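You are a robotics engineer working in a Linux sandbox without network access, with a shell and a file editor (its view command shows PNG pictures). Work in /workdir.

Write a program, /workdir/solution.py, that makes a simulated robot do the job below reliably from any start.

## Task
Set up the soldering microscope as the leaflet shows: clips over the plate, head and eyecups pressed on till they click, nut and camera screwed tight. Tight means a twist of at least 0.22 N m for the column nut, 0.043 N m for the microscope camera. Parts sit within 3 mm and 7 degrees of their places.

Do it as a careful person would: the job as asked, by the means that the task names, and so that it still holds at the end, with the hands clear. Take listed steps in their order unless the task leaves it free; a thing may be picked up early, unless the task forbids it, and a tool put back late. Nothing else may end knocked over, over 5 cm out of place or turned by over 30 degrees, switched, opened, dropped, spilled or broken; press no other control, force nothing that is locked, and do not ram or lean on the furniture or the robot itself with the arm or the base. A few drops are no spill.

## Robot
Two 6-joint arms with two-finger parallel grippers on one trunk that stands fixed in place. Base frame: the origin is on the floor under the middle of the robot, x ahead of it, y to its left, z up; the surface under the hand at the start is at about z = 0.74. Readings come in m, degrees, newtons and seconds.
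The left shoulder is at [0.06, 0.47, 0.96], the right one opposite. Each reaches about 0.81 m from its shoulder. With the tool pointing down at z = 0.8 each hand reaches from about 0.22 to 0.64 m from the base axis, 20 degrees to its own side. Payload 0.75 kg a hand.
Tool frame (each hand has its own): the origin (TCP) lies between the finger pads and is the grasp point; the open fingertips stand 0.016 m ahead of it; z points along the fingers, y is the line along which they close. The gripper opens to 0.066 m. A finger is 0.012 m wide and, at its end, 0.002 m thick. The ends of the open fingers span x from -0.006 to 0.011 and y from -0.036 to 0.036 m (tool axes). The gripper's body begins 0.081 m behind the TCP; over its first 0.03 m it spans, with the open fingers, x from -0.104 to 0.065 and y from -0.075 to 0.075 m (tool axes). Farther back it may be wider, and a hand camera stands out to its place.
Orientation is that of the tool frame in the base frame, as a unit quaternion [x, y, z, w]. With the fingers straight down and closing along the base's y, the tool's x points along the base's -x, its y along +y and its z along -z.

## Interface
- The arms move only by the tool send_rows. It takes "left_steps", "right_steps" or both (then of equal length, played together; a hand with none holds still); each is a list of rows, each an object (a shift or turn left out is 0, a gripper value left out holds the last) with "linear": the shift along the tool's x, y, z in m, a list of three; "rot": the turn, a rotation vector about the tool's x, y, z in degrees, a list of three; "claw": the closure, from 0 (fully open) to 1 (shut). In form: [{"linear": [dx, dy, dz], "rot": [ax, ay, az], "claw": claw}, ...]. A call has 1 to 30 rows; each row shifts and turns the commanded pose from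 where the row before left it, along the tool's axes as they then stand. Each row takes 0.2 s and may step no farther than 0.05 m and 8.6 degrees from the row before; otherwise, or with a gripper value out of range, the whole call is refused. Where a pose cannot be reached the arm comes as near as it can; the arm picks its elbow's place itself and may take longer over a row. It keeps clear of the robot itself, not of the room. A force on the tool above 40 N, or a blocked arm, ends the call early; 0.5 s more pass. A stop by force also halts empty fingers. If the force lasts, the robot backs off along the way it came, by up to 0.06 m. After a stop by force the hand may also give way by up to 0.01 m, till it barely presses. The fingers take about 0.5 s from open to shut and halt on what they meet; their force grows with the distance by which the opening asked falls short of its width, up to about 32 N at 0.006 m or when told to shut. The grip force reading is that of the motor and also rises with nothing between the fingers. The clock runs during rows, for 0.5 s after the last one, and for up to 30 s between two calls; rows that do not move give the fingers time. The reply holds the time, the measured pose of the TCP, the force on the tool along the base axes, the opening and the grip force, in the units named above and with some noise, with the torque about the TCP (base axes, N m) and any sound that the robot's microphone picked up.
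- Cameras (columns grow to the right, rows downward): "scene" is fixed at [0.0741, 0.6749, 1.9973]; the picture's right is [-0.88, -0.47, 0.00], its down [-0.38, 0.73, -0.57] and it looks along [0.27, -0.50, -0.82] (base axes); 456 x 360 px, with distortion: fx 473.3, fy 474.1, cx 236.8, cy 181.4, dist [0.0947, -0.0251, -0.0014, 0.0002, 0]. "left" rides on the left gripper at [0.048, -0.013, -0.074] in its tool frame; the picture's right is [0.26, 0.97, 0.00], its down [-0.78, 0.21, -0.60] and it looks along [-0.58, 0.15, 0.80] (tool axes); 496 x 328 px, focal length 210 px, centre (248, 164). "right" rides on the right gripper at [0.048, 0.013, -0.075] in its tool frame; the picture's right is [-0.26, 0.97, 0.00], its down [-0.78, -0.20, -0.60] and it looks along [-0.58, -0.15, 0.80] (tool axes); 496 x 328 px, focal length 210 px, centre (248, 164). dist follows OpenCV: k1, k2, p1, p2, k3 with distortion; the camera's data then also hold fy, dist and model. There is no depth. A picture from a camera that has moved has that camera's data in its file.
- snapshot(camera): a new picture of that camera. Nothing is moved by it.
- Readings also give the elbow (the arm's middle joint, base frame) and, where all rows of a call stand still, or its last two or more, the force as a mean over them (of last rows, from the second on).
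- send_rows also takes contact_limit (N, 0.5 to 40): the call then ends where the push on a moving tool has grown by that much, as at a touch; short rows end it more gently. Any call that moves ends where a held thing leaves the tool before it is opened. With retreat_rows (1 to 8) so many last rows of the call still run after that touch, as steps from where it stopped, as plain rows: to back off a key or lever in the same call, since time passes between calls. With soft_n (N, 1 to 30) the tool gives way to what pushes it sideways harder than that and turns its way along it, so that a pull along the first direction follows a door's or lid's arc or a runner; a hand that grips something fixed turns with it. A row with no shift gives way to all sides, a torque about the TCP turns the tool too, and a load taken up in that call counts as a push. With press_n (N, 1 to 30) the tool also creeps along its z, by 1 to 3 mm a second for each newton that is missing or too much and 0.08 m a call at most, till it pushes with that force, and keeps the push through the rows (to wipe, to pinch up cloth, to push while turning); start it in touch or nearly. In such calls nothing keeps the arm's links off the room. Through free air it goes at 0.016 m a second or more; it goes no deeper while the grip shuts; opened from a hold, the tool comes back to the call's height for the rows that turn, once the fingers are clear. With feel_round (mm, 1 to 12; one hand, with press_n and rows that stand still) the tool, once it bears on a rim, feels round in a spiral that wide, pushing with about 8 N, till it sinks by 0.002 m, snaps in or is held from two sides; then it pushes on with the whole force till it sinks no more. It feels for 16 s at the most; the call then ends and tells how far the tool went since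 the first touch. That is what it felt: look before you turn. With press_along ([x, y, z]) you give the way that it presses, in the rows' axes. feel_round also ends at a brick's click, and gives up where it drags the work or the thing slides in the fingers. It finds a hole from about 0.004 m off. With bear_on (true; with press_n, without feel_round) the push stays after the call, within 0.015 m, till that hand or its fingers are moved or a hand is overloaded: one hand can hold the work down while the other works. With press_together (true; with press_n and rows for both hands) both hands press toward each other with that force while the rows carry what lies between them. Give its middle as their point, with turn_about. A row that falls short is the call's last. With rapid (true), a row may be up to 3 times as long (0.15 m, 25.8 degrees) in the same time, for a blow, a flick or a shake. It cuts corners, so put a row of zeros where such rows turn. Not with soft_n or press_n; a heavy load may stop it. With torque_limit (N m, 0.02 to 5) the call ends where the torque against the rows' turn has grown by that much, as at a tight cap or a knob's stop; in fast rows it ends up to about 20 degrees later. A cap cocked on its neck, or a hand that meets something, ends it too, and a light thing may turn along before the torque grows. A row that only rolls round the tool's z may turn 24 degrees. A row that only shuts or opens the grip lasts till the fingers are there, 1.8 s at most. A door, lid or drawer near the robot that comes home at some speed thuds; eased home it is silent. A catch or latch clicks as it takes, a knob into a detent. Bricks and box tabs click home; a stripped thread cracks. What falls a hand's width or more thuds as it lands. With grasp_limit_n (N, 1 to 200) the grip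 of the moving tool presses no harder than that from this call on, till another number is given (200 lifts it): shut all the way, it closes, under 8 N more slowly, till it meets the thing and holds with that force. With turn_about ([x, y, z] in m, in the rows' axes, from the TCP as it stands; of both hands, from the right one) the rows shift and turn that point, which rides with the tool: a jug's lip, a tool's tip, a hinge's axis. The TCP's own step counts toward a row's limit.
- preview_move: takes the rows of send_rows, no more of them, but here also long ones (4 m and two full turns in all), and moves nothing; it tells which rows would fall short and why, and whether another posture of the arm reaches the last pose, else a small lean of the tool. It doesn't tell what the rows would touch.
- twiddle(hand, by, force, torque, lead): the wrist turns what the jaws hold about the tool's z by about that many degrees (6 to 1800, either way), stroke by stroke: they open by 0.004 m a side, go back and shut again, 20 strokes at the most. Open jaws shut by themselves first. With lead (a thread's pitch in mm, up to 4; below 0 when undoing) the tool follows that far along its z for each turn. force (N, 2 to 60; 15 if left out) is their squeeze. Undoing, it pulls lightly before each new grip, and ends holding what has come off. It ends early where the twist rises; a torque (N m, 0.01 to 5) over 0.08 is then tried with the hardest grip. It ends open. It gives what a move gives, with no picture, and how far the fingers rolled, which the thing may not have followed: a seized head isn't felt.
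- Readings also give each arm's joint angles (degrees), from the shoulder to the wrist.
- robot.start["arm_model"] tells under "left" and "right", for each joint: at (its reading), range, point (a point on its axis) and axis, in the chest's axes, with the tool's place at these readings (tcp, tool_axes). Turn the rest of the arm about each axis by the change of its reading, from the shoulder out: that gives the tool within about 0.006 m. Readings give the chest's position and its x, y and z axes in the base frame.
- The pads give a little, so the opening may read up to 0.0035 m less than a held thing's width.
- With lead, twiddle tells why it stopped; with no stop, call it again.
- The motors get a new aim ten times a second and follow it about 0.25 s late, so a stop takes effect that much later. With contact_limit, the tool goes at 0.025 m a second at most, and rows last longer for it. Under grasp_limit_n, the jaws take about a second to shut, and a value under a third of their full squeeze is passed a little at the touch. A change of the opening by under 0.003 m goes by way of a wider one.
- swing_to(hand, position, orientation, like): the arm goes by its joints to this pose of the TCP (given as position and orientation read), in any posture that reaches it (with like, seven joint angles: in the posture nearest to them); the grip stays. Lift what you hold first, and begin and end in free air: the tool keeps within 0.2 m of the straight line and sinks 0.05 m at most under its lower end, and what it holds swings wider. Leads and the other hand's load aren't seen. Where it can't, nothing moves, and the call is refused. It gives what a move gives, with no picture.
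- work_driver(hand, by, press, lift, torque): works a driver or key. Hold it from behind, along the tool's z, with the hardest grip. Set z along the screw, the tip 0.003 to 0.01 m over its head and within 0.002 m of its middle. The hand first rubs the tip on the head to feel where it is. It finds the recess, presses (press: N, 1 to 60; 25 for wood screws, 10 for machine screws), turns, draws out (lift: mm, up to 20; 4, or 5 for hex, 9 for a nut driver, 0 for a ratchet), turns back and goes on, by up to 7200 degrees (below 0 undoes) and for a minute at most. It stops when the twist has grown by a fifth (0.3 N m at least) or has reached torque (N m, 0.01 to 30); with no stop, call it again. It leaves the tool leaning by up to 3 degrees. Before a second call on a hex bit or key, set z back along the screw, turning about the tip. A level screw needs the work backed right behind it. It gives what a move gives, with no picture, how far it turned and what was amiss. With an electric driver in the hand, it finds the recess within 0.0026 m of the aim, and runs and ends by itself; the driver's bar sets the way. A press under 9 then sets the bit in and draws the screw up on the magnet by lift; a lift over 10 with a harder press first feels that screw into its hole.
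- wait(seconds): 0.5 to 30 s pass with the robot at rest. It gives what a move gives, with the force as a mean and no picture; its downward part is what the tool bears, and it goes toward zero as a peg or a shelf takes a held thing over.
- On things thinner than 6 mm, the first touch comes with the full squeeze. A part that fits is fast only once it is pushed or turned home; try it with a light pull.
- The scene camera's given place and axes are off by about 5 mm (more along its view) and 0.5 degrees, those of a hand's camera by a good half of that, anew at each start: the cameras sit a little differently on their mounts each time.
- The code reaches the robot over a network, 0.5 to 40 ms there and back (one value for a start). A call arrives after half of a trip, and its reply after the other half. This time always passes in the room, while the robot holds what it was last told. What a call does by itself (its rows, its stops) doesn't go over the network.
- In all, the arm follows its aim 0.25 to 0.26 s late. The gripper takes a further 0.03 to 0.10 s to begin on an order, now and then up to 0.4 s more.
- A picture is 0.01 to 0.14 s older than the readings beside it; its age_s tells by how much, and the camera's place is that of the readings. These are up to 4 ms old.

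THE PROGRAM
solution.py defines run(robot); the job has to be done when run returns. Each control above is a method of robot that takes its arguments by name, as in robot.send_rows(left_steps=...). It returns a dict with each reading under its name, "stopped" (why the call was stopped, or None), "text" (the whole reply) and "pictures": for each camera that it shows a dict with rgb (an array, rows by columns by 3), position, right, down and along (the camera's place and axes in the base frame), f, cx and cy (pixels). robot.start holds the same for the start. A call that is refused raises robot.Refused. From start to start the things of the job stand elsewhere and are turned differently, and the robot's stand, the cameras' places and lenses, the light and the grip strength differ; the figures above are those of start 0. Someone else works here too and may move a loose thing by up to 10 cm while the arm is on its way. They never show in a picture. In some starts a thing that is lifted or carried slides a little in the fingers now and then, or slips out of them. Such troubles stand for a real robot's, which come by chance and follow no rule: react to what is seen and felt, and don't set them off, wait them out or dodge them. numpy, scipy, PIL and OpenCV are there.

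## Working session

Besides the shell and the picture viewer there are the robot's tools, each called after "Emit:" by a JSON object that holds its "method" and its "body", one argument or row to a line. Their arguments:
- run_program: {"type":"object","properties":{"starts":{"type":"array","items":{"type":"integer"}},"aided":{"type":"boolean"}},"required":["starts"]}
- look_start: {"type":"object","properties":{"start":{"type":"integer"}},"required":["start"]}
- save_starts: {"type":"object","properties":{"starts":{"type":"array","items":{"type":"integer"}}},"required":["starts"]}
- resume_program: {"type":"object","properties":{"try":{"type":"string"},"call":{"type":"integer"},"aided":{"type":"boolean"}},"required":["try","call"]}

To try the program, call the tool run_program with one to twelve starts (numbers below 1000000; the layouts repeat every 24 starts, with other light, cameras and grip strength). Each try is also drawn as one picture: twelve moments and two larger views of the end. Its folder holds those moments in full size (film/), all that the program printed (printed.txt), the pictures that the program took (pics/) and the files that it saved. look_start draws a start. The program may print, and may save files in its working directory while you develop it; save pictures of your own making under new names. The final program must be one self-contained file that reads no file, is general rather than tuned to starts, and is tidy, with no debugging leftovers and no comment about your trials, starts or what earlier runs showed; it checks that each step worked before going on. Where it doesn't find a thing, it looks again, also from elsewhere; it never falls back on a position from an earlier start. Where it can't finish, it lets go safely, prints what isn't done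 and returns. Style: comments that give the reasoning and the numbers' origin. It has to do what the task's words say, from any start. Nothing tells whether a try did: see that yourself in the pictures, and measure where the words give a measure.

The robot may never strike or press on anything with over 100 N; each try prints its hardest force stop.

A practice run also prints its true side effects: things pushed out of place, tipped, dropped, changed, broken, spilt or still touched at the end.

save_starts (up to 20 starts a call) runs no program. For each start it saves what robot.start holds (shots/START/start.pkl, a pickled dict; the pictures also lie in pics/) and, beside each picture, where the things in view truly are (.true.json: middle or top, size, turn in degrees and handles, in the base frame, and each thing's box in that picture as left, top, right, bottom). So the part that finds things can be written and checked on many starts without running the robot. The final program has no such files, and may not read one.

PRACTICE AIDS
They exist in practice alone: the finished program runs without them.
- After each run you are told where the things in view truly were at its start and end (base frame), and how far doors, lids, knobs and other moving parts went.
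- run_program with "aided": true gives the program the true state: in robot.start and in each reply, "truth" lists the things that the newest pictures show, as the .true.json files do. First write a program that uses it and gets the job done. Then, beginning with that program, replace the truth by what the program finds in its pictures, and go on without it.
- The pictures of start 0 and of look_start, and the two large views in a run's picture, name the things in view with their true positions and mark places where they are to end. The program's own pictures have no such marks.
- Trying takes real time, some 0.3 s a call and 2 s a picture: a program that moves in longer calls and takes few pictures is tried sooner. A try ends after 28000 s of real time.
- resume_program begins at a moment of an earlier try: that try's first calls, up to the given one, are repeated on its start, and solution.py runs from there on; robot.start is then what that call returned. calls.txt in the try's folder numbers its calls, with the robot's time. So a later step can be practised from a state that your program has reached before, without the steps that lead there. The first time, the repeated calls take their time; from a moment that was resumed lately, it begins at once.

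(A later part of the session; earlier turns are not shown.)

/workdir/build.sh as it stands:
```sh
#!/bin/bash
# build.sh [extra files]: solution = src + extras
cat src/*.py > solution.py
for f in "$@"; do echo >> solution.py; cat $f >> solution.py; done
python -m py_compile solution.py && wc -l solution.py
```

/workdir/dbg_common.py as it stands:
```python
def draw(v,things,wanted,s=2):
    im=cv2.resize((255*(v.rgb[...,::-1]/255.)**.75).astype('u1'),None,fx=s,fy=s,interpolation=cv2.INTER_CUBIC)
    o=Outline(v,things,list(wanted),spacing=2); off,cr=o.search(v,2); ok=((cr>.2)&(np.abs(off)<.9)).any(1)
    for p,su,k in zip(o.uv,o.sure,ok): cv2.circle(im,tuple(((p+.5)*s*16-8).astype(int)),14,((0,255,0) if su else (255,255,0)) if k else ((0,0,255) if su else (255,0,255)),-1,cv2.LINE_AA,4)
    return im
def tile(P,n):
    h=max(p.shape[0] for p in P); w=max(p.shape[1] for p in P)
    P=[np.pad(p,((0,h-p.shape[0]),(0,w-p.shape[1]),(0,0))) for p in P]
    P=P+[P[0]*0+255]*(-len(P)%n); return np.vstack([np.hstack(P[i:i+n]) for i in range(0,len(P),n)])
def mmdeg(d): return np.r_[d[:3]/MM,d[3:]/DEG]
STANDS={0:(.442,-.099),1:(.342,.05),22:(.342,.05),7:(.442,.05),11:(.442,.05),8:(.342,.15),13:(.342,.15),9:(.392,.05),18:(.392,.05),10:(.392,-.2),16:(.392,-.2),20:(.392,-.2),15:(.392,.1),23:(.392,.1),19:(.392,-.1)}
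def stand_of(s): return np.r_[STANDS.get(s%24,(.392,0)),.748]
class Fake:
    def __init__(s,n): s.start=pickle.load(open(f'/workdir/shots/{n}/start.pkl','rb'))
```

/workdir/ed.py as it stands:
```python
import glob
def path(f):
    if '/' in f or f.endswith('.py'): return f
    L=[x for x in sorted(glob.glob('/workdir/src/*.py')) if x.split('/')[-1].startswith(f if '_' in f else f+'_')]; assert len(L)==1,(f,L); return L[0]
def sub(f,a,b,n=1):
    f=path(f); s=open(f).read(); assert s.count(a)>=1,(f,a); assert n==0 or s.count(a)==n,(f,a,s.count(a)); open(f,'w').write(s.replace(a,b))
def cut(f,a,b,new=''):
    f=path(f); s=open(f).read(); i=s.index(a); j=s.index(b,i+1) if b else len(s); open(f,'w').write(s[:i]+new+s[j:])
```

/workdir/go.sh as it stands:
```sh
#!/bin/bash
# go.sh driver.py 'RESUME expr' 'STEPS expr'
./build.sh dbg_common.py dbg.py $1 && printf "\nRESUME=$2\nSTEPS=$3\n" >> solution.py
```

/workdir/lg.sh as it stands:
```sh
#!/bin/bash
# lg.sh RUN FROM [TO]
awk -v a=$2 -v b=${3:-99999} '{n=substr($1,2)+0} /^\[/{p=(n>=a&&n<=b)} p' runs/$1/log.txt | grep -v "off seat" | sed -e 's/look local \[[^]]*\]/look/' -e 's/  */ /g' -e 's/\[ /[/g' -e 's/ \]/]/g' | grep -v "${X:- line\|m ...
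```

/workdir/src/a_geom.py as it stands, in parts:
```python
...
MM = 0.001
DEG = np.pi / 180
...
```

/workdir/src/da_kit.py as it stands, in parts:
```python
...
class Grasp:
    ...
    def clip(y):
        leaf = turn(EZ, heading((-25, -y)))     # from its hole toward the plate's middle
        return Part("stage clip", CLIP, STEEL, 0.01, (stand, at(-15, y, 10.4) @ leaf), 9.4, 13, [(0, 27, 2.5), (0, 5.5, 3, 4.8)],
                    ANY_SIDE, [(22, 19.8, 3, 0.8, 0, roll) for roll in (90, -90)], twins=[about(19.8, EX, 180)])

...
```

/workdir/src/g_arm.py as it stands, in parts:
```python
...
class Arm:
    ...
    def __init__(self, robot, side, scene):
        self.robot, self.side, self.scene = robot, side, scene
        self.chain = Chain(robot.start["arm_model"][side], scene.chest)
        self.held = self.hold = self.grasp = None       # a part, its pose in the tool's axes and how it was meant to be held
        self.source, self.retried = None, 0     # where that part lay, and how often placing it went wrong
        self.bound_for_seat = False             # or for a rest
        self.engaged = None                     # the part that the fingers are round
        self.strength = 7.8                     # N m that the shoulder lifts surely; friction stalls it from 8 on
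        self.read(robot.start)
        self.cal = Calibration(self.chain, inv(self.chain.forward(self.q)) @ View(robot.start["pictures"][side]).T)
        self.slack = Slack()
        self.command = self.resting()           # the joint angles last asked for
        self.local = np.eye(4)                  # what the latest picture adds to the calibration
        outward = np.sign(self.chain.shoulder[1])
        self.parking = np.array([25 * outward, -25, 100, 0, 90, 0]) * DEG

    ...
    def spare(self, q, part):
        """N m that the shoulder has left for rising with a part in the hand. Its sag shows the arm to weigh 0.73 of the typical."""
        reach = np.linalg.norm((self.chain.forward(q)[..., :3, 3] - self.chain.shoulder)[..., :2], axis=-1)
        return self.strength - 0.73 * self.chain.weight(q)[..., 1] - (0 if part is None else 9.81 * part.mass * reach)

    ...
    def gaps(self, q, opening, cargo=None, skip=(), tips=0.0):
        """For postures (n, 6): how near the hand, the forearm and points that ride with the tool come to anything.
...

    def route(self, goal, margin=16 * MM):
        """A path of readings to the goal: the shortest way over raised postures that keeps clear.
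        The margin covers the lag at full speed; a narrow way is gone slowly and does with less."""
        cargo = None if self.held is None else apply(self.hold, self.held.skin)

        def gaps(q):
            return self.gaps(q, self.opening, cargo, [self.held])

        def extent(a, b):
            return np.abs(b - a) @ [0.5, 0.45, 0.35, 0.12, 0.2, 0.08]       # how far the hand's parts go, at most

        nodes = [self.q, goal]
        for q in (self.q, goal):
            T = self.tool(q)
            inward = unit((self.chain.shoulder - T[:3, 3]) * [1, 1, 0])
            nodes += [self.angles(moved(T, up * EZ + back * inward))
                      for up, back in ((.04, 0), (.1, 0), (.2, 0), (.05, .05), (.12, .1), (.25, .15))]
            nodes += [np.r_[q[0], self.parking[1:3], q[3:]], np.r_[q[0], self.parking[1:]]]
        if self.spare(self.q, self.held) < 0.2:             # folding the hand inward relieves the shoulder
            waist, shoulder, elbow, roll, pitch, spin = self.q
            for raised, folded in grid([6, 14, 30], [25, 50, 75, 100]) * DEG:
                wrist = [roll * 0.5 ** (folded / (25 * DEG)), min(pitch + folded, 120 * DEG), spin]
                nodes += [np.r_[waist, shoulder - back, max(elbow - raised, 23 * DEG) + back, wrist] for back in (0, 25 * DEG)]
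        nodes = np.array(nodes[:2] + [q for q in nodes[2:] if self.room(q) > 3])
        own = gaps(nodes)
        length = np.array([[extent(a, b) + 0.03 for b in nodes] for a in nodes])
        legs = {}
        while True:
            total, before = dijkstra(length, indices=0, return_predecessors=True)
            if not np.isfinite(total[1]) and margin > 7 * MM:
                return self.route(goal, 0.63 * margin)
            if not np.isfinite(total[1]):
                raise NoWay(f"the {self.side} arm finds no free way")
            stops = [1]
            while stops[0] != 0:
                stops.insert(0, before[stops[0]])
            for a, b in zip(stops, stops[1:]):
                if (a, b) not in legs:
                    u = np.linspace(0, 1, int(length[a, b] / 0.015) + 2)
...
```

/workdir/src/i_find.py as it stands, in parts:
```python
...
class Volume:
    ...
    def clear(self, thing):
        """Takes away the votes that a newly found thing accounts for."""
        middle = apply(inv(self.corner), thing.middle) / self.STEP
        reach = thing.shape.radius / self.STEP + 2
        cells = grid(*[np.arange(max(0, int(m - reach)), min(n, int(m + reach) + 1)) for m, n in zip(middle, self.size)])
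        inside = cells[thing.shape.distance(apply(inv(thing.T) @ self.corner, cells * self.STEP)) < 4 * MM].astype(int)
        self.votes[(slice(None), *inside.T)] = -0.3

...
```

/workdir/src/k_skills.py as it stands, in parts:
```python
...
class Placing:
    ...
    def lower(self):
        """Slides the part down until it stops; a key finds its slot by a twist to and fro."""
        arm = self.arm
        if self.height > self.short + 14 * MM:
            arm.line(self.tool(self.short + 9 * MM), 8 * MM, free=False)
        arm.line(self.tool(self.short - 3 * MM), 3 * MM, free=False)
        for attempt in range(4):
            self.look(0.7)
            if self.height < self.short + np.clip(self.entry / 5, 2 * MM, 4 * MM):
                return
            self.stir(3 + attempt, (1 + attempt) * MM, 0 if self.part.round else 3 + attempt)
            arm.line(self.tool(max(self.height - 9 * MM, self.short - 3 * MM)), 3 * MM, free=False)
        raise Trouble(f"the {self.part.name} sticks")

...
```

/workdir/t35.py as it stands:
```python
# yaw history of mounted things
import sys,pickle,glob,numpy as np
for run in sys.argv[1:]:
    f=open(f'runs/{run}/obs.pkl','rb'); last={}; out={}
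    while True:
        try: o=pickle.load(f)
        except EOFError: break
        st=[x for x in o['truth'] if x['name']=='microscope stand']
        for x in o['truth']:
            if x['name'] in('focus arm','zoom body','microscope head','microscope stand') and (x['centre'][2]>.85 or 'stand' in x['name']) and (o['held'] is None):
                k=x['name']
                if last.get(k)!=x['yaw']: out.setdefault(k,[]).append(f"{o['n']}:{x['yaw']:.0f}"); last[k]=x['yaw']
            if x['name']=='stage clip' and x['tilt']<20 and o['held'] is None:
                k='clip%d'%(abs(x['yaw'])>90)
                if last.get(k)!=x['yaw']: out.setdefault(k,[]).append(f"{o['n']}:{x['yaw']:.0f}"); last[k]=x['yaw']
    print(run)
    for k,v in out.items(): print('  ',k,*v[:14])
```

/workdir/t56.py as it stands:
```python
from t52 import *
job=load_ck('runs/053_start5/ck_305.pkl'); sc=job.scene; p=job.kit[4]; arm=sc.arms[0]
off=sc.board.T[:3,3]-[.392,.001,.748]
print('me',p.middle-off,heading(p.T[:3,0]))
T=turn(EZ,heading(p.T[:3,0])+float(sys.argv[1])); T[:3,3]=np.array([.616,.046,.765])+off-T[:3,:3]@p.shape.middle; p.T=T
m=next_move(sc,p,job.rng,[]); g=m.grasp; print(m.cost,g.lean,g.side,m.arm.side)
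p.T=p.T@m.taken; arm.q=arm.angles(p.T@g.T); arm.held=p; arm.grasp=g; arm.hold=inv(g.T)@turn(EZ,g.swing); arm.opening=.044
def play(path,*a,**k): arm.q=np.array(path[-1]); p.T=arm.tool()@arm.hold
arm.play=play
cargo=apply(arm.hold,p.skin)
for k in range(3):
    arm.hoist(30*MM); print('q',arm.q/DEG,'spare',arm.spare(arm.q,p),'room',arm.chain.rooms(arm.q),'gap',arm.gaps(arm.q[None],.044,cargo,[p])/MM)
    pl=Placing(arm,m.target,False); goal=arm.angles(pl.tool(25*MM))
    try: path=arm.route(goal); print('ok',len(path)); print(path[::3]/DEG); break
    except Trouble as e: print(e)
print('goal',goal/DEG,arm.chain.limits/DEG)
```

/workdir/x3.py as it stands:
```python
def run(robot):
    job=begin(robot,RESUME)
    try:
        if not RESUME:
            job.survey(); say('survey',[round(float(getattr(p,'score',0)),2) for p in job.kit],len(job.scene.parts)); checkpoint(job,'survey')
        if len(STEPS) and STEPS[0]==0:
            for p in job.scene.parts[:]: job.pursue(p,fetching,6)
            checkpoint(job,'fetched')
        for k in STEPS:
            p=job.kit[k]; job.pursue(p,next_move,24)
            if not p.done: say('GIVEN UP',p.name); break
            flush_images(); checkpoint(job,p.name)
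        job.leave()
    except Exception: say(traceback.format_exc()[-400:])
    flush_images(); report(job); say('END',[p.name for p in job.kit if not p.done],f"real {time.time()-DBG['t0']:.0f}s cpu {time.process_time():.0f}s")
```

```bash
cd /workdir; cat > e.py <<'EOF'
from ed import *
sub('g_arm','''    def route(self, goal, margin=16 * MM):
        """A path of readings to the goal: the shortest way over raised postures that keeps clear.
        The margin covers the lag at full speed; a narrow way is gone slowly and does with less."""''',
'''    def route(self, goal, margin=16 * MM, detours=0):
        """A path of readings to the goal: the shortest way over raised postures that keeps clear, else over random ones too.
        The margin covers the lag at full speed; a narrow way is gone slowly and does with less."""''')
sub('g_arm','''        if self.spare(self.q, self.held) < 0.2:             # folding''','''            nodes += list(q + self.rng.uniform([-15, 0, -30, -90, -50, -90], [15, 0, 10, 90, 70, 90], (detours, 6)) * DEG)
        if self.spare(self.q, self.held) < 0.2:             # folding''')
sub('g_arm','''        own = gaps(nodes)
        length = np.array([[extent(a, b) + 0.03 for b in nodes] for a in nodes])
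''','''        own = gaps(nodes)
        nodes = nodes[(own > margin) | (np.arange(len(nodes)) < 2)]
        length, weak = extent(nodes[:, None], nodes) + 0.03, self.spare(nodes, self.held) < 0
        length[(nodes[:, 1] < nodes[:, None, 1]) & (weak | weak[:, None])] = np.inf
''')
sub('g_arm','return self.route(goal, 0.63 * margin)','return self.route(goal, 0.63 * margin, detours + 60)')
sub('g_arm','''        self.robot, self.side, self.scene = robot, side, scene
''','''        self.robot, self.side, self.scene, self.rng = robot, side, scene, np.random.default_rng(0)
''')
sub('k_sk','''        """Slides the part down until it stops; a key finds its slot by a twist to and fro."""
        arm = self.arm
''','''        """Slides the part down until it stops; a key finds its slot by a twist to and fro.
        At a rest the fingertips may meet the ground a few mm before the part does."""
        arm, near_enough = self.arm, np.clip(self.entry / 5, 2 * MM, 4 * MM) if self.final else 5 * MM
''')
sub('k_sk','if self.height < self.short + np.clip(self.entry / 5, 2 * MM, 4 * MM):','if self.height < self.short + near_enough:')
EOF
python e.py; sed -i 's/    try: path=arm.route(goal); print(.ok.,len(path))/    t=time.time()\n    try: path=arm.route(goal); print("ok",len(path),time.time()-t)/; s/except Trouble as e: print(e)/except Trouble as e: print(e,time.time()-t)/' t56.py
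export OMP_NUM_THREADS=1 OPENBLAS_NUM_THREADS=1; python t56.py 28 > /tmp/a.txt 2>&1 & python t56.py 3 > /tmp/b.txt 2>&1; wait; cat /tmp/a.txt /tmp/b.txt
```

```text
me [0.62 0.02 0.77] 172.05405897310584
12.510242547733275 -30 270.0 left
q [ -37.34   59.98   40.1   -15.98   58.99 -139.32] spare -0.2509840838787094 room [137.66  10.02  20.89 159.02  67.01  35.68] gap [7.77]
ok 38 0.3162708282470703
[[ -36.93   59.98   39.31  -17.65   59.98 -137.84]
 [ -33.43   59.98   32.65  -31.66   68.28 -125.46]
 [ -29.57   59.98   25.28  -47.15   77.45 -111.77]
 [ -26.92   59.98   35.8   -46.3    88.73 -102.11]
 [ -24.84   59.98   44.08  -45.63   97.61  -94.5 ]
 [ -23.78   59.62   47.52  -45.55  100.7   -91.56]
 [ -20.83   56.38   52.39  -46.88  100.57  -88.98]
 [ -16.12   51.23   60.17  -48.99  100.36  -84.87]
 [  -7.78   42.1    73.92  -52.73   99.99  -77.6 ]
 [   5.24   27.84   95.43  -58.57   99.42  -66.23]
 [  10.41   24.71  101.9   -50.89   94.02  -56.46]
 [  14.89   24.71  105.31  -33.51   83.79  -42.35]
 [  19.14   24.71  108.55  -17.04   74.1   -28.97]]
goal [ 19.77  24.71 109.03 -14.57  72.65 -26.97] [[-175.    175.  ]
 [-104.     70.  ]
 [  19.22  178.  ]
 [-175.    175.  ]
 [-105.    126.  ]
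 [-175.    175.  ]]
me [0.62 0.02 0.77] 172.05405897310584
116.36004737276414 -30 300.0 left
q [ -36.51   51.26   57.84  -16.01   46.64 -140.87] spare 0.12604954029998172 room [138.49  18.74  38.62 158.99  79.36  34.13] gap [-0.2]
ok 54 0.7438356876373291
[[ -36.47   51.26   57.6   -17.27   46.75 -141.08]
 [ -36.24   51.26   56.04  -25.6    47.53 -142.48]
 [ -35.89   51.26   53.63  -38.52   48.73 -144.64]
 [ -35.36   51.26   50.08  -57.48   50.49 -147.82]
 [ -34.83   51.26   46.49  -76.68   52.28 -151.04]
 [ -34.39   51.26   43.49  -92.74   53.78 -153.73]
 [ -34.29   51.26   53.95  -92.86   55.08 -127.72]
 [ -34.19   51.26   65.48  -93.     56.53  -99.05]
 [ -32.09   49.96   68.    -92.11   59.71  -97.71]
 [ -27.86   47.33   71.38  -90.3    65.95  -99.3 ]
 [ -19.82   42.31   77.82  -86.85   77.83 -102.32]
 [  -8.43   35.22   86.92  -81.97   94.63 -106.58]
 [   2.79   28.22   95.89  -77.15  111.19 -110.79]
 [   8.9    24.71  100.76  -72.25  117.56 -109.34]
 [  11.61   24.71  102.82  -57.84  106.35  -88.77]
 [  14.15   24.71  104.75  -44.39   95.87  -69.55]
 [  16.52   24.71  106.56  -31.81   86.07  -51.59]
 [  18.75   24.71  108.25  -20.     76.87  -34.73]]
goal [ 19.77  24.71 109.03 -14.57  72.65 -26.97] [[-175.    175.  ]
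 [-104.     70.  ]
 [  19.22  178.  ]
 [-175.    175.  ]
 [-105.    126.  ]
 [-175.    175.  ]]
```

```bash
cd /workdir; ./go.sh x3.py None 'range(16)'; rm -rf old/src_1250; cp -r src old/src_1250
```

```text
2862 solution.py
```

Emit:
{"method": "run_program", "body": {
  "starts": [29,24,43,37,27,42,46,47],
  "aided": true
}}

```text
start 29: the program ran to its end; ended at 1457 s after 1020 calls; force stops 0; side effects: none; picture: runs/054_start29/film.png
truly, at the start (base frame, m): stage plate middle [0.397, 0.344, 0.753], turned -57.0 degrees; stage clip middle [0.514, 0.421, 0.745], turned 70.0 degrees; stage clip middle [0.248, 0.356, 0.752], turned 11.0 degrees; long spacer middle [0.315, 0.373, 0.785], turned -23.0 degrees; focus arm middle [0.618, 0.023, 0.769], turned 83.0 degrees; red collar middle [0.376, 0.115, 0.754], turned 163.0 degrees; ring light middle [0.487, 0.231, 0.762], turned 117.0 degrees; zoom body middle [0.663, -0.165, 0.785], turned -179.0 degrees; eyepiece middle [0.292, 0.136, 0.773], turned 55.0 degrees; eyepiece middle [0.446, -0.321, 0.773], turned 34.0 degrees; camera adapter middle [0.317, -0.323, 0.776], turned -6.0 degrees; column nut middle [0.474, 0.31, 0.756], turned -17.0 degrees; microscope head middle [0.563, -0.326, 0.78], turned -166.0 degrees; eyecup middle [0.352, -0.179, 0.756], turned 92.0 degrees; eyecup middle [0.33, -0.391, 0.752], turned -58.0 degrees; microscope camera middle [0.41, -0.22, 0.769], turned -38.0 degrees
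truly, at the end (base frame, m): stage plate middle [0.354, 0.004, 0.773], turned -141.0 degrees; stage clip middle [0.371, 0.037, 0.776], turned -24.0 degrees; long spacer middle [0.459, 0.004, 0.819], turned 0.0 degrees; focus arm middle [0.401, 0.004, 0.882], turned -90.0 degrees; red collar middle [0.459, 0.004, 0.913], turned 180.0 degrees; ring light middle [0.353, 0.005, 0.865], turned 124.0 degrees; zoom body middle [0.359, 0.005, 0.891], turned -92.0 degrees; eyepiece middle [0.316, -0.023, 0.996], turned -35.0 degrees; eyepiece middle [0.322, 0.039, 0.996], turned 138.0 degrees; camera adapter middle [0.363, 0.004, 0.994], turned 170.0 degrees; column nut middle [0.459, 0.004, 0.927], turned -130.0 degrees; microscope head middle [0.344, 0.006, 0.964], turned -96.0 degrees; eyecup middle [0.303, -0.021, 1.019], turned 98.0 degrees; eyecup middle [0.309, 0.041, 1.019], turned 175.0 degrees; microscope camera middle [0.363, 0.004, 1.038], turned -91.0 degrees; folded teal t-shirt middle [0.422, 0.781, 0.769], turned -89.0 degrees
[100] survey [0.92, 0.74, 0.82, 0.89, 0.93, 0.83, 0.76, 0.79, 0.91, 1.01, 0.98, 0.78, 1.0, 1.04, 0.96, 1.02] 16
[240] Trying again: the stage clip lies otherwise than it seemed to.
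[307] Trying again: the fingers missed the focus arm.
[314] Trying again: the focus arm lies otherwise than it seemed to.
[433] Trying again: the fingers do not get round the column nut.
[716] Trying again: the fingers do not get round the microscope head.
[1020] END [] real 1137s cpu 133s

start 24: the program ran to its end; ended at 1371 s after 964 calls; force stops 0; side effects: none; picture: runs/054_start24/film.png
truly, at the start (base frame, m): stage plate middle [0.343, 0.288, 0.751], turned -151.0 degrees; stage clip middle [0.363, 0.128, 0.753], turned -27.0 degrees; stage clip middle [0.338, 0.194, 0.753], turned 12.0 degrees; long spacer middle [0.519, 0.232, 0.785], turned 133.0 degrees; focus arm middle [0.494, 0.136, 0.773], turned -90.0 degrees; red collar middle [0.325, 0.052, 0.754], turned -173.0 degrees; ring light middle [0.438, 0.267, 0.762], turned -145.0 degrees; zoom body middle [0.636, -0.149, 0.785], turned -61.0 degrees; eyepiece middle [0.414, -0.236, 0.773], turned -5.0 degrees; eyepiece middle [0.417, -0.599, 0.755], turned -38.0 degrees; camera adapter middle [0.394, -0.298, 0.776], turned -173.0 degrees; column nut middle [0.471, 0.387, 0.748], turned 69.0 degrees; microscope head middle [0.54, -0.407, 0.784], turned -126.0 degrees; eyecup middle [0.659, -0.234, 0.748], turned 129.0 degrees; eyecup middle [0.649, -0.354, 0.748], turned -164.0 degrees; microscope camera middle [0.437, -0.412, 0.769], turned 76.0 degrees
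truly, at the end (base frame, m): stage plate middle [0.402, -0.1, 0.773], turned 62.0 degrees; stage clip middle [0.419, -0.066, 0.776], turned -26.0 degrees; stage clip middle [0.419, -0.133, 0.776], turned -154.0 degrees; long spacer middle [0.507, -0.1, 0.819], turned 90.0 degrees; focus arm middle [0.449, -0.099, 0.882], turned -90.0 degrees; red collar middle [0.507, -0.1, 0.913], turned 89.0 degrees; ring light middle [0.403, -0.099, 0.865], turned -118.0 degrees; zoom body middle [0.409, -0.1, 0.891], turned -90.0 degrees; eyepiece middle [0.369, -0.068, 0.996], turned 43.0 degrees; eyepiece middle [0.369, -0.13, 0.996], turned 105.0 degrees; camera adapter middle [0.414, -0.1, 0.994], turned 85.0 degrees; column nut middle [0.507, -0.1, 0.927], turned -105.0 degrees; microscope head middle [0.394, -0.1, 0.964], turned -91.0 degrees; eyecup middle [0.356, -0.068, 1.019], turned -88.0 degrees; eyecup middle [0.355, -0.13, 1.019], turned -47.0 degrees; microscope camera middle [0.414, -0.1, 1.038], turned 12.0 degrees
[86] survey [1.14, 0.86, 0.95, 1.02, 0.96, 0.96, 0.95, 1.04, 1.01, 0.79, 0.82, 0.86, 0.91, 0.9, 0.78, 0.94] 16
[964] END [] real 1061s cpu 108s

start 43: the program ran to its end; ended at 1433 s after 979 calls; force stops 0; side effects: none; picture: runs/054_start43/film.png
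truly, at the start (base frame, m): stage plate middle [0.277, 0.035, 0.753], turned 117.0 degrees; stage clip middle [0.237, 0.113, 0.75], turned 13.0 degrees; stage clip middle [0.411, 0.081, 0.753], turned 178.0 degrees; long spacer middle [0.443, 0.031, 0.785], turned 152.0 degrees; focus arm middle [0.444, 0.136, 0.773], turned -90.0 degrees; red collar middle [0.368, 0.351, 0.746], turned 9.0 degrees; ring light middle [0.504, 0.31, 0.754], turned 143.0 degrees; zoom body middle [0.463, -0.339, 0.793], turned 143.0 degrees; eyepiece middle [0.58, -0.121, 0.765], turned -51.0 degrees; eyepiece middle [0.343, -0.471, 0.773], turned 102.0 degrees; camera adapter middle [0.437, -0.525, 0.755], turned 180.0 degrees; column nut middle [0.29, 0.205, 0.756], turned 138.0 degrees; microscope head middle [0.641, -0.306, 0.776], turned 37.0 degrees; eyecup middle [0.288, -0.469, 0.756], turned 122.0 degrees; eyecup middle [0.384, -0.248, 0.756], turned 82.0 degrees; microscope camera middle [0.571, -0.184, 0.761], turned -8.0 degrees
truly, at the end (base frame, m): stage plate middle [0.354, -0.097, 0.773], turned 162.0 degrees; stage clip middle [0.37, -0.131, 0.776], turned -153.0 degrees; stage clip middle [0.37, -0.064, 0.776], turned -26.0 degrees; long spacer middle [0.458, -0.097, 0.819], turned 89.0 degrees; focus arm middle [0.4, -0.097, 0.882], turned -90.0 degrees; red collar middle [0.458, -0.098, 0.913], turned 90.0 degrees; ring light middle [0.353, -0.096, 0.865], turned 136.0 degrees; zoom body middle [0.36, -0.096, 0.891], turned -92.0 degrees; camera adapter middle [0.364, -0.096, 0.994], turned 164.0 degrees; column nut middle [0.458, -0.097, 0.927], turned -171.0 degrees; microscope head middle [0.345, -0.095, 0.964], turned -92.0 degrees; eyecup middle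 [0.307, -0.063, 1.019], turned 104.0 degrees; folded teal t-shirt middle [0.422, 0.681, 0.769], turned -89.0 degrees; folded teal t-shirt middle [0.418, 0.671, 0.749], turned -91.0 degrees
[86] survey [1.11, 0.88, 0.89, 1.23, 0.94, 0.97, 1.04, 0.94, 0.83, 1.0, 1.0, 0.83, 1.06, 1.05, 0.94, 0.89] 16
[165] Trying again: the stage clip is not in its place.
[979] END [] real 1155s cpu 120s

start 37: the program ran to its end; ended at 1419 s after 962 calls; force stops 0; side effects: none; picture: runs/054_start37/film.png
truly, at the start (base frame, m): stage plate middle [0.25, 0.339, 0.753], turned -118.0 degrees; stage clip middle [0.204, 0.454, 0.753], turned -71.0 degrees; stage clip middle [0.432, 0.319, 0.753], turned 126.0 degrees; long spacer middle [0.523, 0.205, 0.777], turned 147.0 degrees; focus arm middle [0.394, 0.386, 0.773], turned -90.0 degrees; red collar middle [0.433, 0.606, 0.746], turned 34.0 degrees; ring light middle [0.458, 0.466, 0.762], turned -91.0 degrees; zoom body middle [0.558, 0.017, 0.785], turned 50.0 degrees; eyepiece middle [0.308, -0.076, 0.773], turned 77.0 degrees; eyepiece middle [0.221, 0.027, 0.773], turned -105.0 degrees; camera adapter middle [0.29, 0.012, 0.776], turned -144.0 degrees; column nut middle [0.358, 0.588, 0.748], turned -3.0 degrees; microscope head middle [0.41, -0.131, 0.784], turned -86.0 degrees; eyecup middle [0.37, -0.214, 0.756], turned 168.0 degrees; eyecup middle [0.289, -0.199, 0.756], turned 165.0 degrees; microscope camera middle [0.568, -0.081, 0.761], turned -59.0 degrees
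truly, at the end (base frame, m): stage plate middle [0.304, 0.15, 0.773], turned -25.0 degrees; stage clip middle [0.32, 0.116, 0.776], turned -153.0 degrees; stage clip middle [0.32, 0.184, 0.776], turned -29.0 degrees; long spacer middle [0.408, 0.149, 0.819], turned 89.0 degrees; focus arm middle [0.35, 0.15, 0.882], turned -91.0 degrees; red collar middle [0.409, 0.149, 0.913], turned -1.0 degrees; ring light middle [0.303, 0.152, 0.865], turned -136.0 degrees; zoom body middle [0.31, 0.152, 0.891], turned -93.0 degrees; eyepiece middle [0.268, 0.123, 0.996], turned -30.0 degrees; eyepiece middle [0.271, 0.185, 0.996], turned 161.0 degrees; camera adapter middle [0.314, 0.152, 0.994], turned 14.0 degrees; column nut middle [0.409, 0.149, 0.927], turned -147.0 degrees; microscope head middle [0.295, 0.153, 0.964], turned -93.0 degrees; eyecup middle [0.258, 0.185, 1.019], turned 10.0 degrees; eyecup middle [0.255, 0.123, 1.019], turned -77.0 degrees; microscope camera middle [0.314, 0.152, 1.038], turned -70.0 degrees
[86] survey [1.04, 0.9, 0.9, 0.97, 0.87, 0.83, 0.91, 0.92, 1.0, 0.77, 0.87, 0.84, 0.91, 0.9, 0.83, 0.97] 16
[962] END [] real 1160s cpu 122s

start 27: the program ran to its end; ended at 1249 s after 884 calls; force stops 0; side effects: none; picture: runs/054_start27/film.png
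truly, at the start (base frame, m): stage plate middle [0.287, 0.394, 0.751], turned 132.0 degrees; stage clip middle [0.303, 0.256, 0.763], turned -90.0 degrees; stage clip middle [0.293, 0.313, 0.753], turned -26.0 degrees; long spacer middle [0.29, 0.111, 0.785], turned 89.0 degrees; focus arm middle [0.444, 0.236, 0.773], turned -90.0 degrees; red collar middle [0.3, 0.171, 0.754], turned 31.0 degrees; ring light middle [0.419, 0.363, 0.762], turned -42.0 degrees; zoom body middle [0.609, -0.074, 0.785], turned -105.0 degrees; eyepiece middle [0.31, -0.24, 0.773], turned 94.0 degrees; eyepiece middle [0.279, -0.35, 0.773], turned -47.0 degrees; camera adapter middle [0.336, -0.356, 0.776], turned -179.0 degrees; column nut middle [0.427, 0.151, 0.756], turned -59.0 degrees; microscope head middle [0.438, -0.405, 0.779], turned -3.0 degrees; eyecup middle [0.668, -0.249, 0.748], turned 178.0 degrees; eyecup middle [0.682, -0.169, 0.748], turned 162.0 degrees; microscope camera middle [0.389, -0.262, 0.769], turned 27.0 degrees
truly, at the end (base frame, m): focus arm middle [0.401, 0.0, 0.882], turned -91.0 degrees; red collar middle [0.459, -0.001, 0.913], turned 89.0 degrees; eyepiece middle [0.319, -0.029, 0.996], turned 125.0 degrees; eyepiece middle [0.32, 0.033, 0.996], turned 37.0 degrees; camera adapter middle [0.364, 0.001, 0.994], turned 128.0 degrees; column nut middle [0.459, -0.001, 0.927], turned 111.0 degrees; microscope head middle [0.344, 0.001, 0.964], turned -91.0 degrees; eyecup middle [0.305, -0.029, 1.019], turned -57.0 degrees; eyecup middle [0.307, 0.033, 1.019], turned -71.0 degrees; microscope camera middle [0.364, 0.001, 1.038], turned -179.0 degrees
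[90] survey [1.23, 0.96, 0.9, 1.14, 1.0, 0.95, 1.04, 1.0, 1.04, 0.89, 0.97, 0.98, 1.03, 1.02, 0.94, 1.02] 16
[884] END [] real 1053s cpu 111s

start 42: the program ran to its end; ended at 1237 s after 889 calls; force stops 0; side effects: none; picture: runs/054_start42/film.png
truly, at the start (base frame, m): stage plate middle [0.335, 0.189, 0.753], turned -75.0 degrees; stage clip middle [0.313, 0.259, 0.753], turned -53.0 degrees; long spacer middle [0.499, 0.5, 0.777], turned 113.0 degrees; focus arm middle [0.444, 0.286, 0.773], turned -90.0 degrees; red collar middle [0.443, 0.215, 0.754], turned 35.0 degrees; ring light middle [0.38, 0.442, 0.76], turned -159.0 degrees; zoom body middle [0.388, -0.082, 0.793], turned 72.0 degrees; eyepiece middle [0.32, -0.166, 0.773], turned -23.0 degrees; eyepiece middle [0.494, -0.319, 0.773], turned -4.0 degrees; camera adapter middle [0.27, -0.3, 0.776], turned 118.0 degrees; column nut middle [0.476, 0.414, 0.756], turned -133.0 degrees; microscope head middle [0.491, -0.195, 0.784], turned -7.0 degrees; eyecup middle [0.646, -0.082, 0.748], turned -66.0 degrees; eyecup middle [0.428, -0.309, 0.756], turned -144.0 degrees; microscope camera middle [0.337, -0.375, 0.76], turned -169.0 degrees; microscope stand middle [0.392, 0.051, 0.84], turned -90.0 degrees
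truly, at the end (base frame, m): focus arm middle [0.4, 0.05, 0.882], turned -91.0 degrees; red collar middle [0.458, 0.049, 0.913], turned -1.0 degrees; zoom body middle [0.359, 0.051, 0.891], turned -92.0 degrees; eyepiece middle [0.317, 0.022, 0.996], turned 32.0 degrees; eyepiece middle [0.32, 0.083, 0.996], turned 50.0 degrees; camera adapter middle [0.363, 0.05, 0.994], turned -99.0 degrees; column nut middle [0.458, 0.05, 0.927], turned 94.0 degrees; microscope head middle [0.344, 0.052, 0.964], turned -92.0 degrees; eyecup middle [0.304, 0.022, 1.019], turned 49.0 degrees; eyecup middle [0.307, 0.084, 1.019], turned -79.0 degrees; microscope camera middle [0.363, 0.05, 1.038], turned -180.0 degrees
[89] survey [1.15, 0.83, 0.8, 1.0, 0.9, 0.95, 0.95, 0.95, 0.85, 0.8, 0.98, 0.96, 1.05, 0.94, 0.92, 0.88] 16
[889] END [] real 1006s cpu 116s

start 46: the program ran to its end; ended at 1745 s after 1055 calls; force stops 0; side effects: mi cup0 is still touched; picture: runs/054_start46/film.png
truly, at the start (base frame, m): stage plate middle [0.448, 0.19, 0.753], turned -103.0 degrees; stage clip middle [0.322, 0.386, 0.753], turned 58.0 degrees; stage clip middle [0.274, 0.188, 0.753], turned -88.0 degrees; long spacer middle [0.519, 0.064, 0.777], turned 129.0 degrees; focus arm middle [0.394, 0.286, 0.773], turned -90.0 degrees; red collar middle [0.387, 0.367, 0.754], turned 62.0 degrees; ring light middle [0.367, 0.484, 0.754], turned -118.0 degrees; zoom body middle [0.252, -0.303, 0.793], turned -3.0 degrees; eyepiece middle [0.584, -0.028, 0.765], turned -120.0 degrees; eyepiece middle [0.346, -0.273, 0.773], turned -157.0 degrees; camera adapter middle [0.237, -0.229, 0.776], turned -90.0 degrees; column nut middle [0.343, 0.2, 0.756], turned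 7.0 degrees; microscope head middle [0.571, -0.178, 0.776], turned 94.0 degrees; eyecup middle [0.319, -0.067, 0.756], turned -150.0 degrees; eyecup middle [0.422, -0.317, 0.756], turned 172.0 degrees; microscope camera middle [0.287, -0.167, 0.769], turned -93.0 degrees
truly, at the end (base frame, m): stage plate middle [0.304, 0.05, 0.773], turned -124.0 degrees; stage clip middle [0.32, 0.085, 0.776], turned -27.0 degrees; stage clip middle [0.32, 0.017, 0.776], turned -153.0 degrees; long spacer middle [0.409, 0.05, 0.819], turned 180.0 degrees; focus arm middle [0.351, 0.05, 0.882], turned -90.0 degrees; zoom body middle [0.31, 0.051, 0.891], turned -91.0 degrees; camera adapter middle [0.238, -0.229, 0.776], turned -90.0 degrees; microscope head middle [0.295, 0.051, 0.964], turned -89.0 degrees; eyecup middle [0.183, 0.007, 0.757], turned -88.0 degrees; eyecup middle [0.423, -0.317, 0.756], turned 172.0 degrees; microscope camera middle [0.288, -0.167, 0.769], turned -93.0 degrees
[86] survey [1.17, 0.84, 0.79, 1.04, 0.93, 0.99, 1.02, 0.88, 0.88, 1.03, 1.0, 0.93, 0.98, 0.98, 0.77, 0.93] 16
[180] Trying again: the stage clip is not where it was.
[244] Trying again: the fingers do not get round the stage clip.
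[783] Trying again: the eyecup is not where it was.
[809] Trying again: no hand can take the eyecup where it lies.
[809] Trying again: no hand can take the eyecup where it lies.
[845] Trying again: no hand can take the eyecup where it lies.
[845] Trying again: no hand can take the eyecup where it lies.
[845] Trying again: no hand can take the eyecup where it lies.
[879] Trying again: no hand can take the eyecup where it lies.
[879] Trying again: no hand can take the eyecup where it lies.
[879] Trying again: no hand can take the eyecup where it lies.
[913] Trying again: no hand can take the eyecup where it lies.
[913] Trying again: no hand can take the eyecup where it lies.
[913] Trying again: no hand can take the eyecup where it lies.
[1017] Trying again: no hand can take the eyecup where it lies.
[1017] Trying again: no hand can take the eyecup where it lies.
[1017] Trying again: no hand can take the eyecup where it lies.
[1053] Trying again: no hand can take the eyecup where it lies.
[1053] Trying again: no hand can take the eyecup where it lies.
[1053] Trying again: no hand can take the eyecup where it lies.
[1053] GIVEN UP eyecup
[1055] END ['eyecup', 'eyecup', 'camera adapter', 'microscope camera'] real 1279s cpu 259s

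start 47: the program ran to its end; ended at 1251 s after 855 calls; force stops 0; side effects: none; picture: runs/054_start47/film.png
truly, at the start (base frame, m): stage plate middle [0.302, 0.479, 0.753], turned -88.0 degrees; stage clip middle [0.407, 0.536, 0.745], turned 38.0 degrees; stage clip middle [0.249, 0.237, 0.753], turned 67.0 degrees; long spacer middle [0.573, 0.152, 0.777], turned -87.0 degrees; focus arm middle [0.444, 0.336, 0.773], turned -90.0 degrees; red collar middle [0.375, 0.217, 0.754], turned 155.0 degrees; ring light middle [0.278, 0.306, 0.762], turned 104.0 degrees; zoom body middle [0.527, -0.069, 0.793], turned -79.0 degrees; eyepiece middle [0.298, -0.025, 0.773], turned 95.0 degrees; eyepiece middle [0.457, -0.095, 0.773], turned 89.0 degrees; camera adapter middle [0.452, -0.327, 0.755], turned -1.0 degrees; column nut middle [0.502, 0.547, 0.748], turned -172.0 degrees; microscope head middle [0.603, -0.195, 0.776], turned 146.0 degrees; eyecup middle [0.27, -0.277, 0.756], turned -7.0 degrees; eyecup middle [0.249, -0.216, 0.756], turned -79.0 degrees; microscope camera middle [0.38, -0.17, 0.769], turned 14.0 degrees
truly, at the end (base frame, m): stage plate middle [0.353, 0.101, 0.773], turned -150.0 degrees; stage clip middle [0.37, 0.067, 0.776], turned -153.0 degrees; stage clip middle [0.371, 0.135, 0.776], turned -25.0 degrees; long spacer middle [0.458, 0.101, 0.819], turned -1.0 degrees; focus arm middle [0.4, 0.101, 0.882], turned -91.0 degrees; red collar middle [0.458, 0.1, 0.913], turned -1.0 degrees; ring light middle [0.353, 0.103, 0.865], turned 87.0 degrees; zoom body middle [0.359, 0.103, 0.891], turned -94.0 degrees; eyepiece middle [0.322, 0.138, 0.996], turned 79.0 degrees; eyepiece middle [0.316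, 0.076, 0.996], turned 157.0 degrees; camera adapter middle [0.363, 0.102, 0.994], turned -98.0 degrees; column nut middle [0.458, 0.101, 0.927], turned -2.0 degrees; microscope head middle [0.344, 0.104, 0.964], turned -96.0 degrees; eyecup middle [0.309, 0.139, 1.019], turned -111.0 degrees; eyecup middle [0.303, 0.077, 1.019], turned -144.0 degrees; microscope camera middle [0.363, 0.102, 1.038], turned 20.0 degrees
[86] survey [1.18, 0.93, 0.96, 1.18, 0.99, 1.09, 0.99, 1.04, 0.99, 1.07, 0.99, 0.99, 1.07, 1.09, 1.01, 1.08] 16
[855] END [] real 1048s cpu 105s
```

```bash
cd /workdir; python t35.py 054_start29 054_start47 054_start37 054_start24 054_start43 054_start27 054_start42 | grep -v "clip\|stand" | cut -c1-200; for r in 29 47; do a=$(grep "CHECKPOINT zoom" runs/054_start$r/log.txt | sed 's/\[\([0-9]*\).*/\1/'); b=$(grep "CHECKPOINT microscope head" runs/054_start$r/log.txt | sed 's/\[\([0-9]*\).*/\1/'); echo == $r; W=250 ./lg.sh 054_start$r $((b-24)) $b | sed 's/stand [^|]*//'; grep "PLAN microscope head" runs/054_start$r/log.txt; done
```

```text
054_start29
   focus arm 366:-90
   zoom body 701:-90 750:-92 865:-90 957:-91 1009:-92
   microscope head 750:-95 865:-94 916:-93 931:-94 996:-95 1009:-96
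054_start47
   focus arm 254:-90 455:-91
   zoom body 518:-89 643:-90 672:-89 781:-90 801:-91 821:-92 840:-93 851:-94
   microscope head 557:-91 643:-92 672:-90 698:-91 801:-93 821:-94 840:-95 851:-96
054_start37
   focus arm 340:-90 537:-91
   zoom body 602:-90 640:-89 782:-90 927:-92 947:-93
   microscope head 640:-89 666:-90 693:-89 782:-90 927:-92 947:-93
054_start24
   focus arm 350:-90 570:-91 953:-90
   zoom body 649:-89 690:-90 940:-89 960:-90
   microscope head 690:-91 953:-90 960:-91
054_start43
   focus arm 358:-90
   zoom body 647:-90 771:-91 850:-90 886:-91 944:-92
   microscope head 689:-89 715:-90 944:-91 964:-92
054_start27
   focus arm 281:-90 525:-91
   zoom body 588:-92 624:-91 704:-90 731:-89
   microscope head 624:-89 731:-88 834:-89 873:-91
054_start42
   focus arm 277:-90 852:-91
   zoom body 581:-89 623:-90 732:-89 839:-90 878:-91 885:-92
   microscope head 623:-91 732:-89 758:-90 852:-91 885:-92
== 29
[729] grip 0.0 -> 29.4 24.8 [-0.5 -0.3 -0.2 0. 0.1 -0.1]
[731] look | held 0.74/549 d[-1.2 0.1 -0.1 -0.2 -0.5 0.7] truth-me [-0.7 -0. -0.9] tilt 9/10
[734] look | zoom body 0.00/0 d[-0. -0. 0. -0. -0. 0.] truth-me [3.5 1.9 0.1] tilt 0/0 | held 0.71/578 d[-0.1 0. -0.1 0.6 -0.4 0.] truth-me [1.2 1.2 -0.3] tilt 1/0
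[736] look | zoom body 0.00/0 d[-0. -0. 0. 0. 0. 0.] truth-me [3.5 1.9 0.1] tilt 0/0 | held 0.69/583 d[0. 0. -0. 0. 0. -0.] truth-me [0.9 1.2 0.6] tilt 1/0
[738] touch() h 15.4 -> 5.9 off [-0.1 -0.8 0.1 -0.2 -0.] F [10.4 16.1 2.9]
[739] look | zoom body 0.45/21 d[0.3 -0.1 0. 0. 0. 0.] truth-me [2.2 2.2 0.] tilt 0/0 | held 0.66/574 d[0.1 0.1 0. 0.9 -2.6 1.1] truth-me [1. 1.2 0.7] tilt 3/3
[740] stir(2, 0) h 5.7 -> 5.6 off [-0. -0.7 -0.1 0.2 0.2] F [-8.4 -14.8 -6.]
[741] press step [0. -0.8 -1.2 -0.2 0. 0.5] F [4.8 8.4 10.5]
[742] press step [-0.5 -1.2 -1.5 -0.3 0.2 -0.4] F [-1.8 -3.6 6.5]
[743] REPLY send_rows None {'heard': 'snap'}
[743] press step [0.9 0.8 -2.9 0.1 -0.2 -0.1] F [2.7 2.6 14.3]
[743] press() h 5.6 -> 0.0 off [0.3 -2.2 -0.5 0.3 0.2] F [2.7 2.6 14.3]
[744] stir(1, 0) h 0.0 -> 0.2 off [0.2 -1.7 -0.4 0. 0.2] F [8.8 13.3 -2.3]
[745] look | zoom body 0.13/6 d[-0.2 0. -0. -0. -0. -0.] truth-me [2.7 2. 0.] tilt 0/0 | held 0.30/569 d[-0. 0. -1.1 -1.7 -0.6 2.5] truth-me [1. 2.7 -0.7] tilt 2/2
[746] look | zoom body 0.32/8 d[0.2 -0.1 -0. 0. 0. 0.] truth-me [2.2 2.2 0.] tilt 0/0 | held 0.74/559 d[-0.2 -0.1 -1.3 0. -2.2 6.5] truth-me [0.4 1.1 -0.2] tilt 2/2
[746] click() h 15.4 -> 1.3 off [1.4 1.3 1.7 -0.9 -6.3] F [8.8 13.3 -2.3]
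[747] grip 45.6 -> 45.1 0.0 [0.2 0.2 1.3 0.2 -0.2 -0.]
[750] look | microscope head 0.68/644 d[-0.7 -0.3 -0.6 0.1 0.4 -0.1] truth-me [1.8 1.4 0.3] tilt 2/2
[750] settle microscope head [1.2 0.7 1.8 -6.4]
[750] CHECKPOINT microscope head real 833s cpu 110s
[750] PLAN eyepiece right cost 0.6 lean 10 rank 0 final True 3s
[707] PLAN microscope head right cost 0.6 lean 10 rank 0 final True 0s
[718] PLAN microscope head right cost 1.2 lean 10 rank 0 final True 0s
== 47
[536] grip 0.0 -> 29.4 33.1 [-0.3 0.2 0.1 0.1 0.2 0.1]
[538] look | held 0.71/534 d[-0.6 -0. -0.1 0. 0.1 -0.6] truth-me [0.1 -0.3 0.1] tilt 0/0
[541] look | zoom body 0.00/0 d[0. 0. -0. -0. -0. 0.] truth-me [2.6 -0.4 0.3] tilt 0/0 | held 0.76/525 d[-0. -0.1 -0.9 0.8 -0.1 -0.4] truth-me [0.9 -0.3 -0.1] tilt 0/1
[543] look | zoom body 0.00/0 d[0. 0. -0. 0. -0. -0.] truth-me [2.6 -0.1 0.3] tilt 0/0 | held 0.73/519 d[0. 0.1 0.4 -0.4 0.2 0.1] truth-me [1.1 0.2 0.1] tilt 1/1
[545] touch() h 13.1 -> 7.1 off [1.4 0.1 0.2 -0.3 0.1] F [12.1 19.3 2.9]
[546] look | zoom body 0.00/0 d[0. 0. -0. -0. 0. -0.] truth-me [1.6 -0.1 0.3] tilt 0/0 | held 0.75/506 d[-0.1 0.1 0.1 -0. 0.2 0.] truth-me [0.7 -0.8 0.2] tilt 1/0
[547] stir(2, 0) h 7.1 -> 6.0 off [-0. -1.7 -0.2 0.3 0.] F [-7.1 -12.2 -2.5]
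[548] press step [0.1 -0.9 -1.1 -0.5 -0.1 0.] F [3. 5.2 7.5]
[549] press step [-0.2 -2.3 -2.2 -0.4 -0.1 -0.1] F [4.4 10.8 14.8]
[550] press step [0.1 -0.6 -0.8 0.2 -0. 0.1] F [-6.2 -7.3 11.9]
[551] REPLY send_rows None {'heard': 'snap'}
[551] press step [0.5 3. -6.1 -0.6 0.1 0.3] F [-3. -4.2 15.9]
[551] press() h 6.0 -> -4.3 off [0.6 -4. -1.5 0.1 0.4] F [-3. -4.2 15.9]
[552] stir(1, 0) h -4.3 -> -3.6 off [0.5 -1.7 -0.1 0.3 -0.1] F [8.6 16. 0.6]
[553] look | zoom body 0.00/0 d[0. 0. -0. -0. 0. -0.] truth-me [1.6 -0.2 0.3] tilt 0/0 | held 0.56/496 d[-3.1 -0.7 0.3 2.2 -0.7 1.5] truth-me [-0.6 -2.6 4.1] tilt 1/1
[553] click() h 13.1 -> -2.6 off [3. 1.5 0.2 -1. -2.4] F [8.6 16. 0.6]
[554] grip 45.6 -> 45.2 0.0 [-0. -0.5 0.2 -0.1 -0. -0.1]
[557] look | microscope head 0.75/572 d[-2.1 -1.1 3.5 0.8 1. 0.2] truth-me [0.9 -1. 0.5] tilt 1/1
[557] settle microscope head [1. 0.8 1. -2.2]
[557] CHECKPOINT microscope head real 630s cpu 77s
[557] PLAN eyepiece left cost 0.5 lean 0 rank 0 final True 2s
[525] PLAN microscope head right cost 4.8 lean 30 rank 1 final True 0s
```

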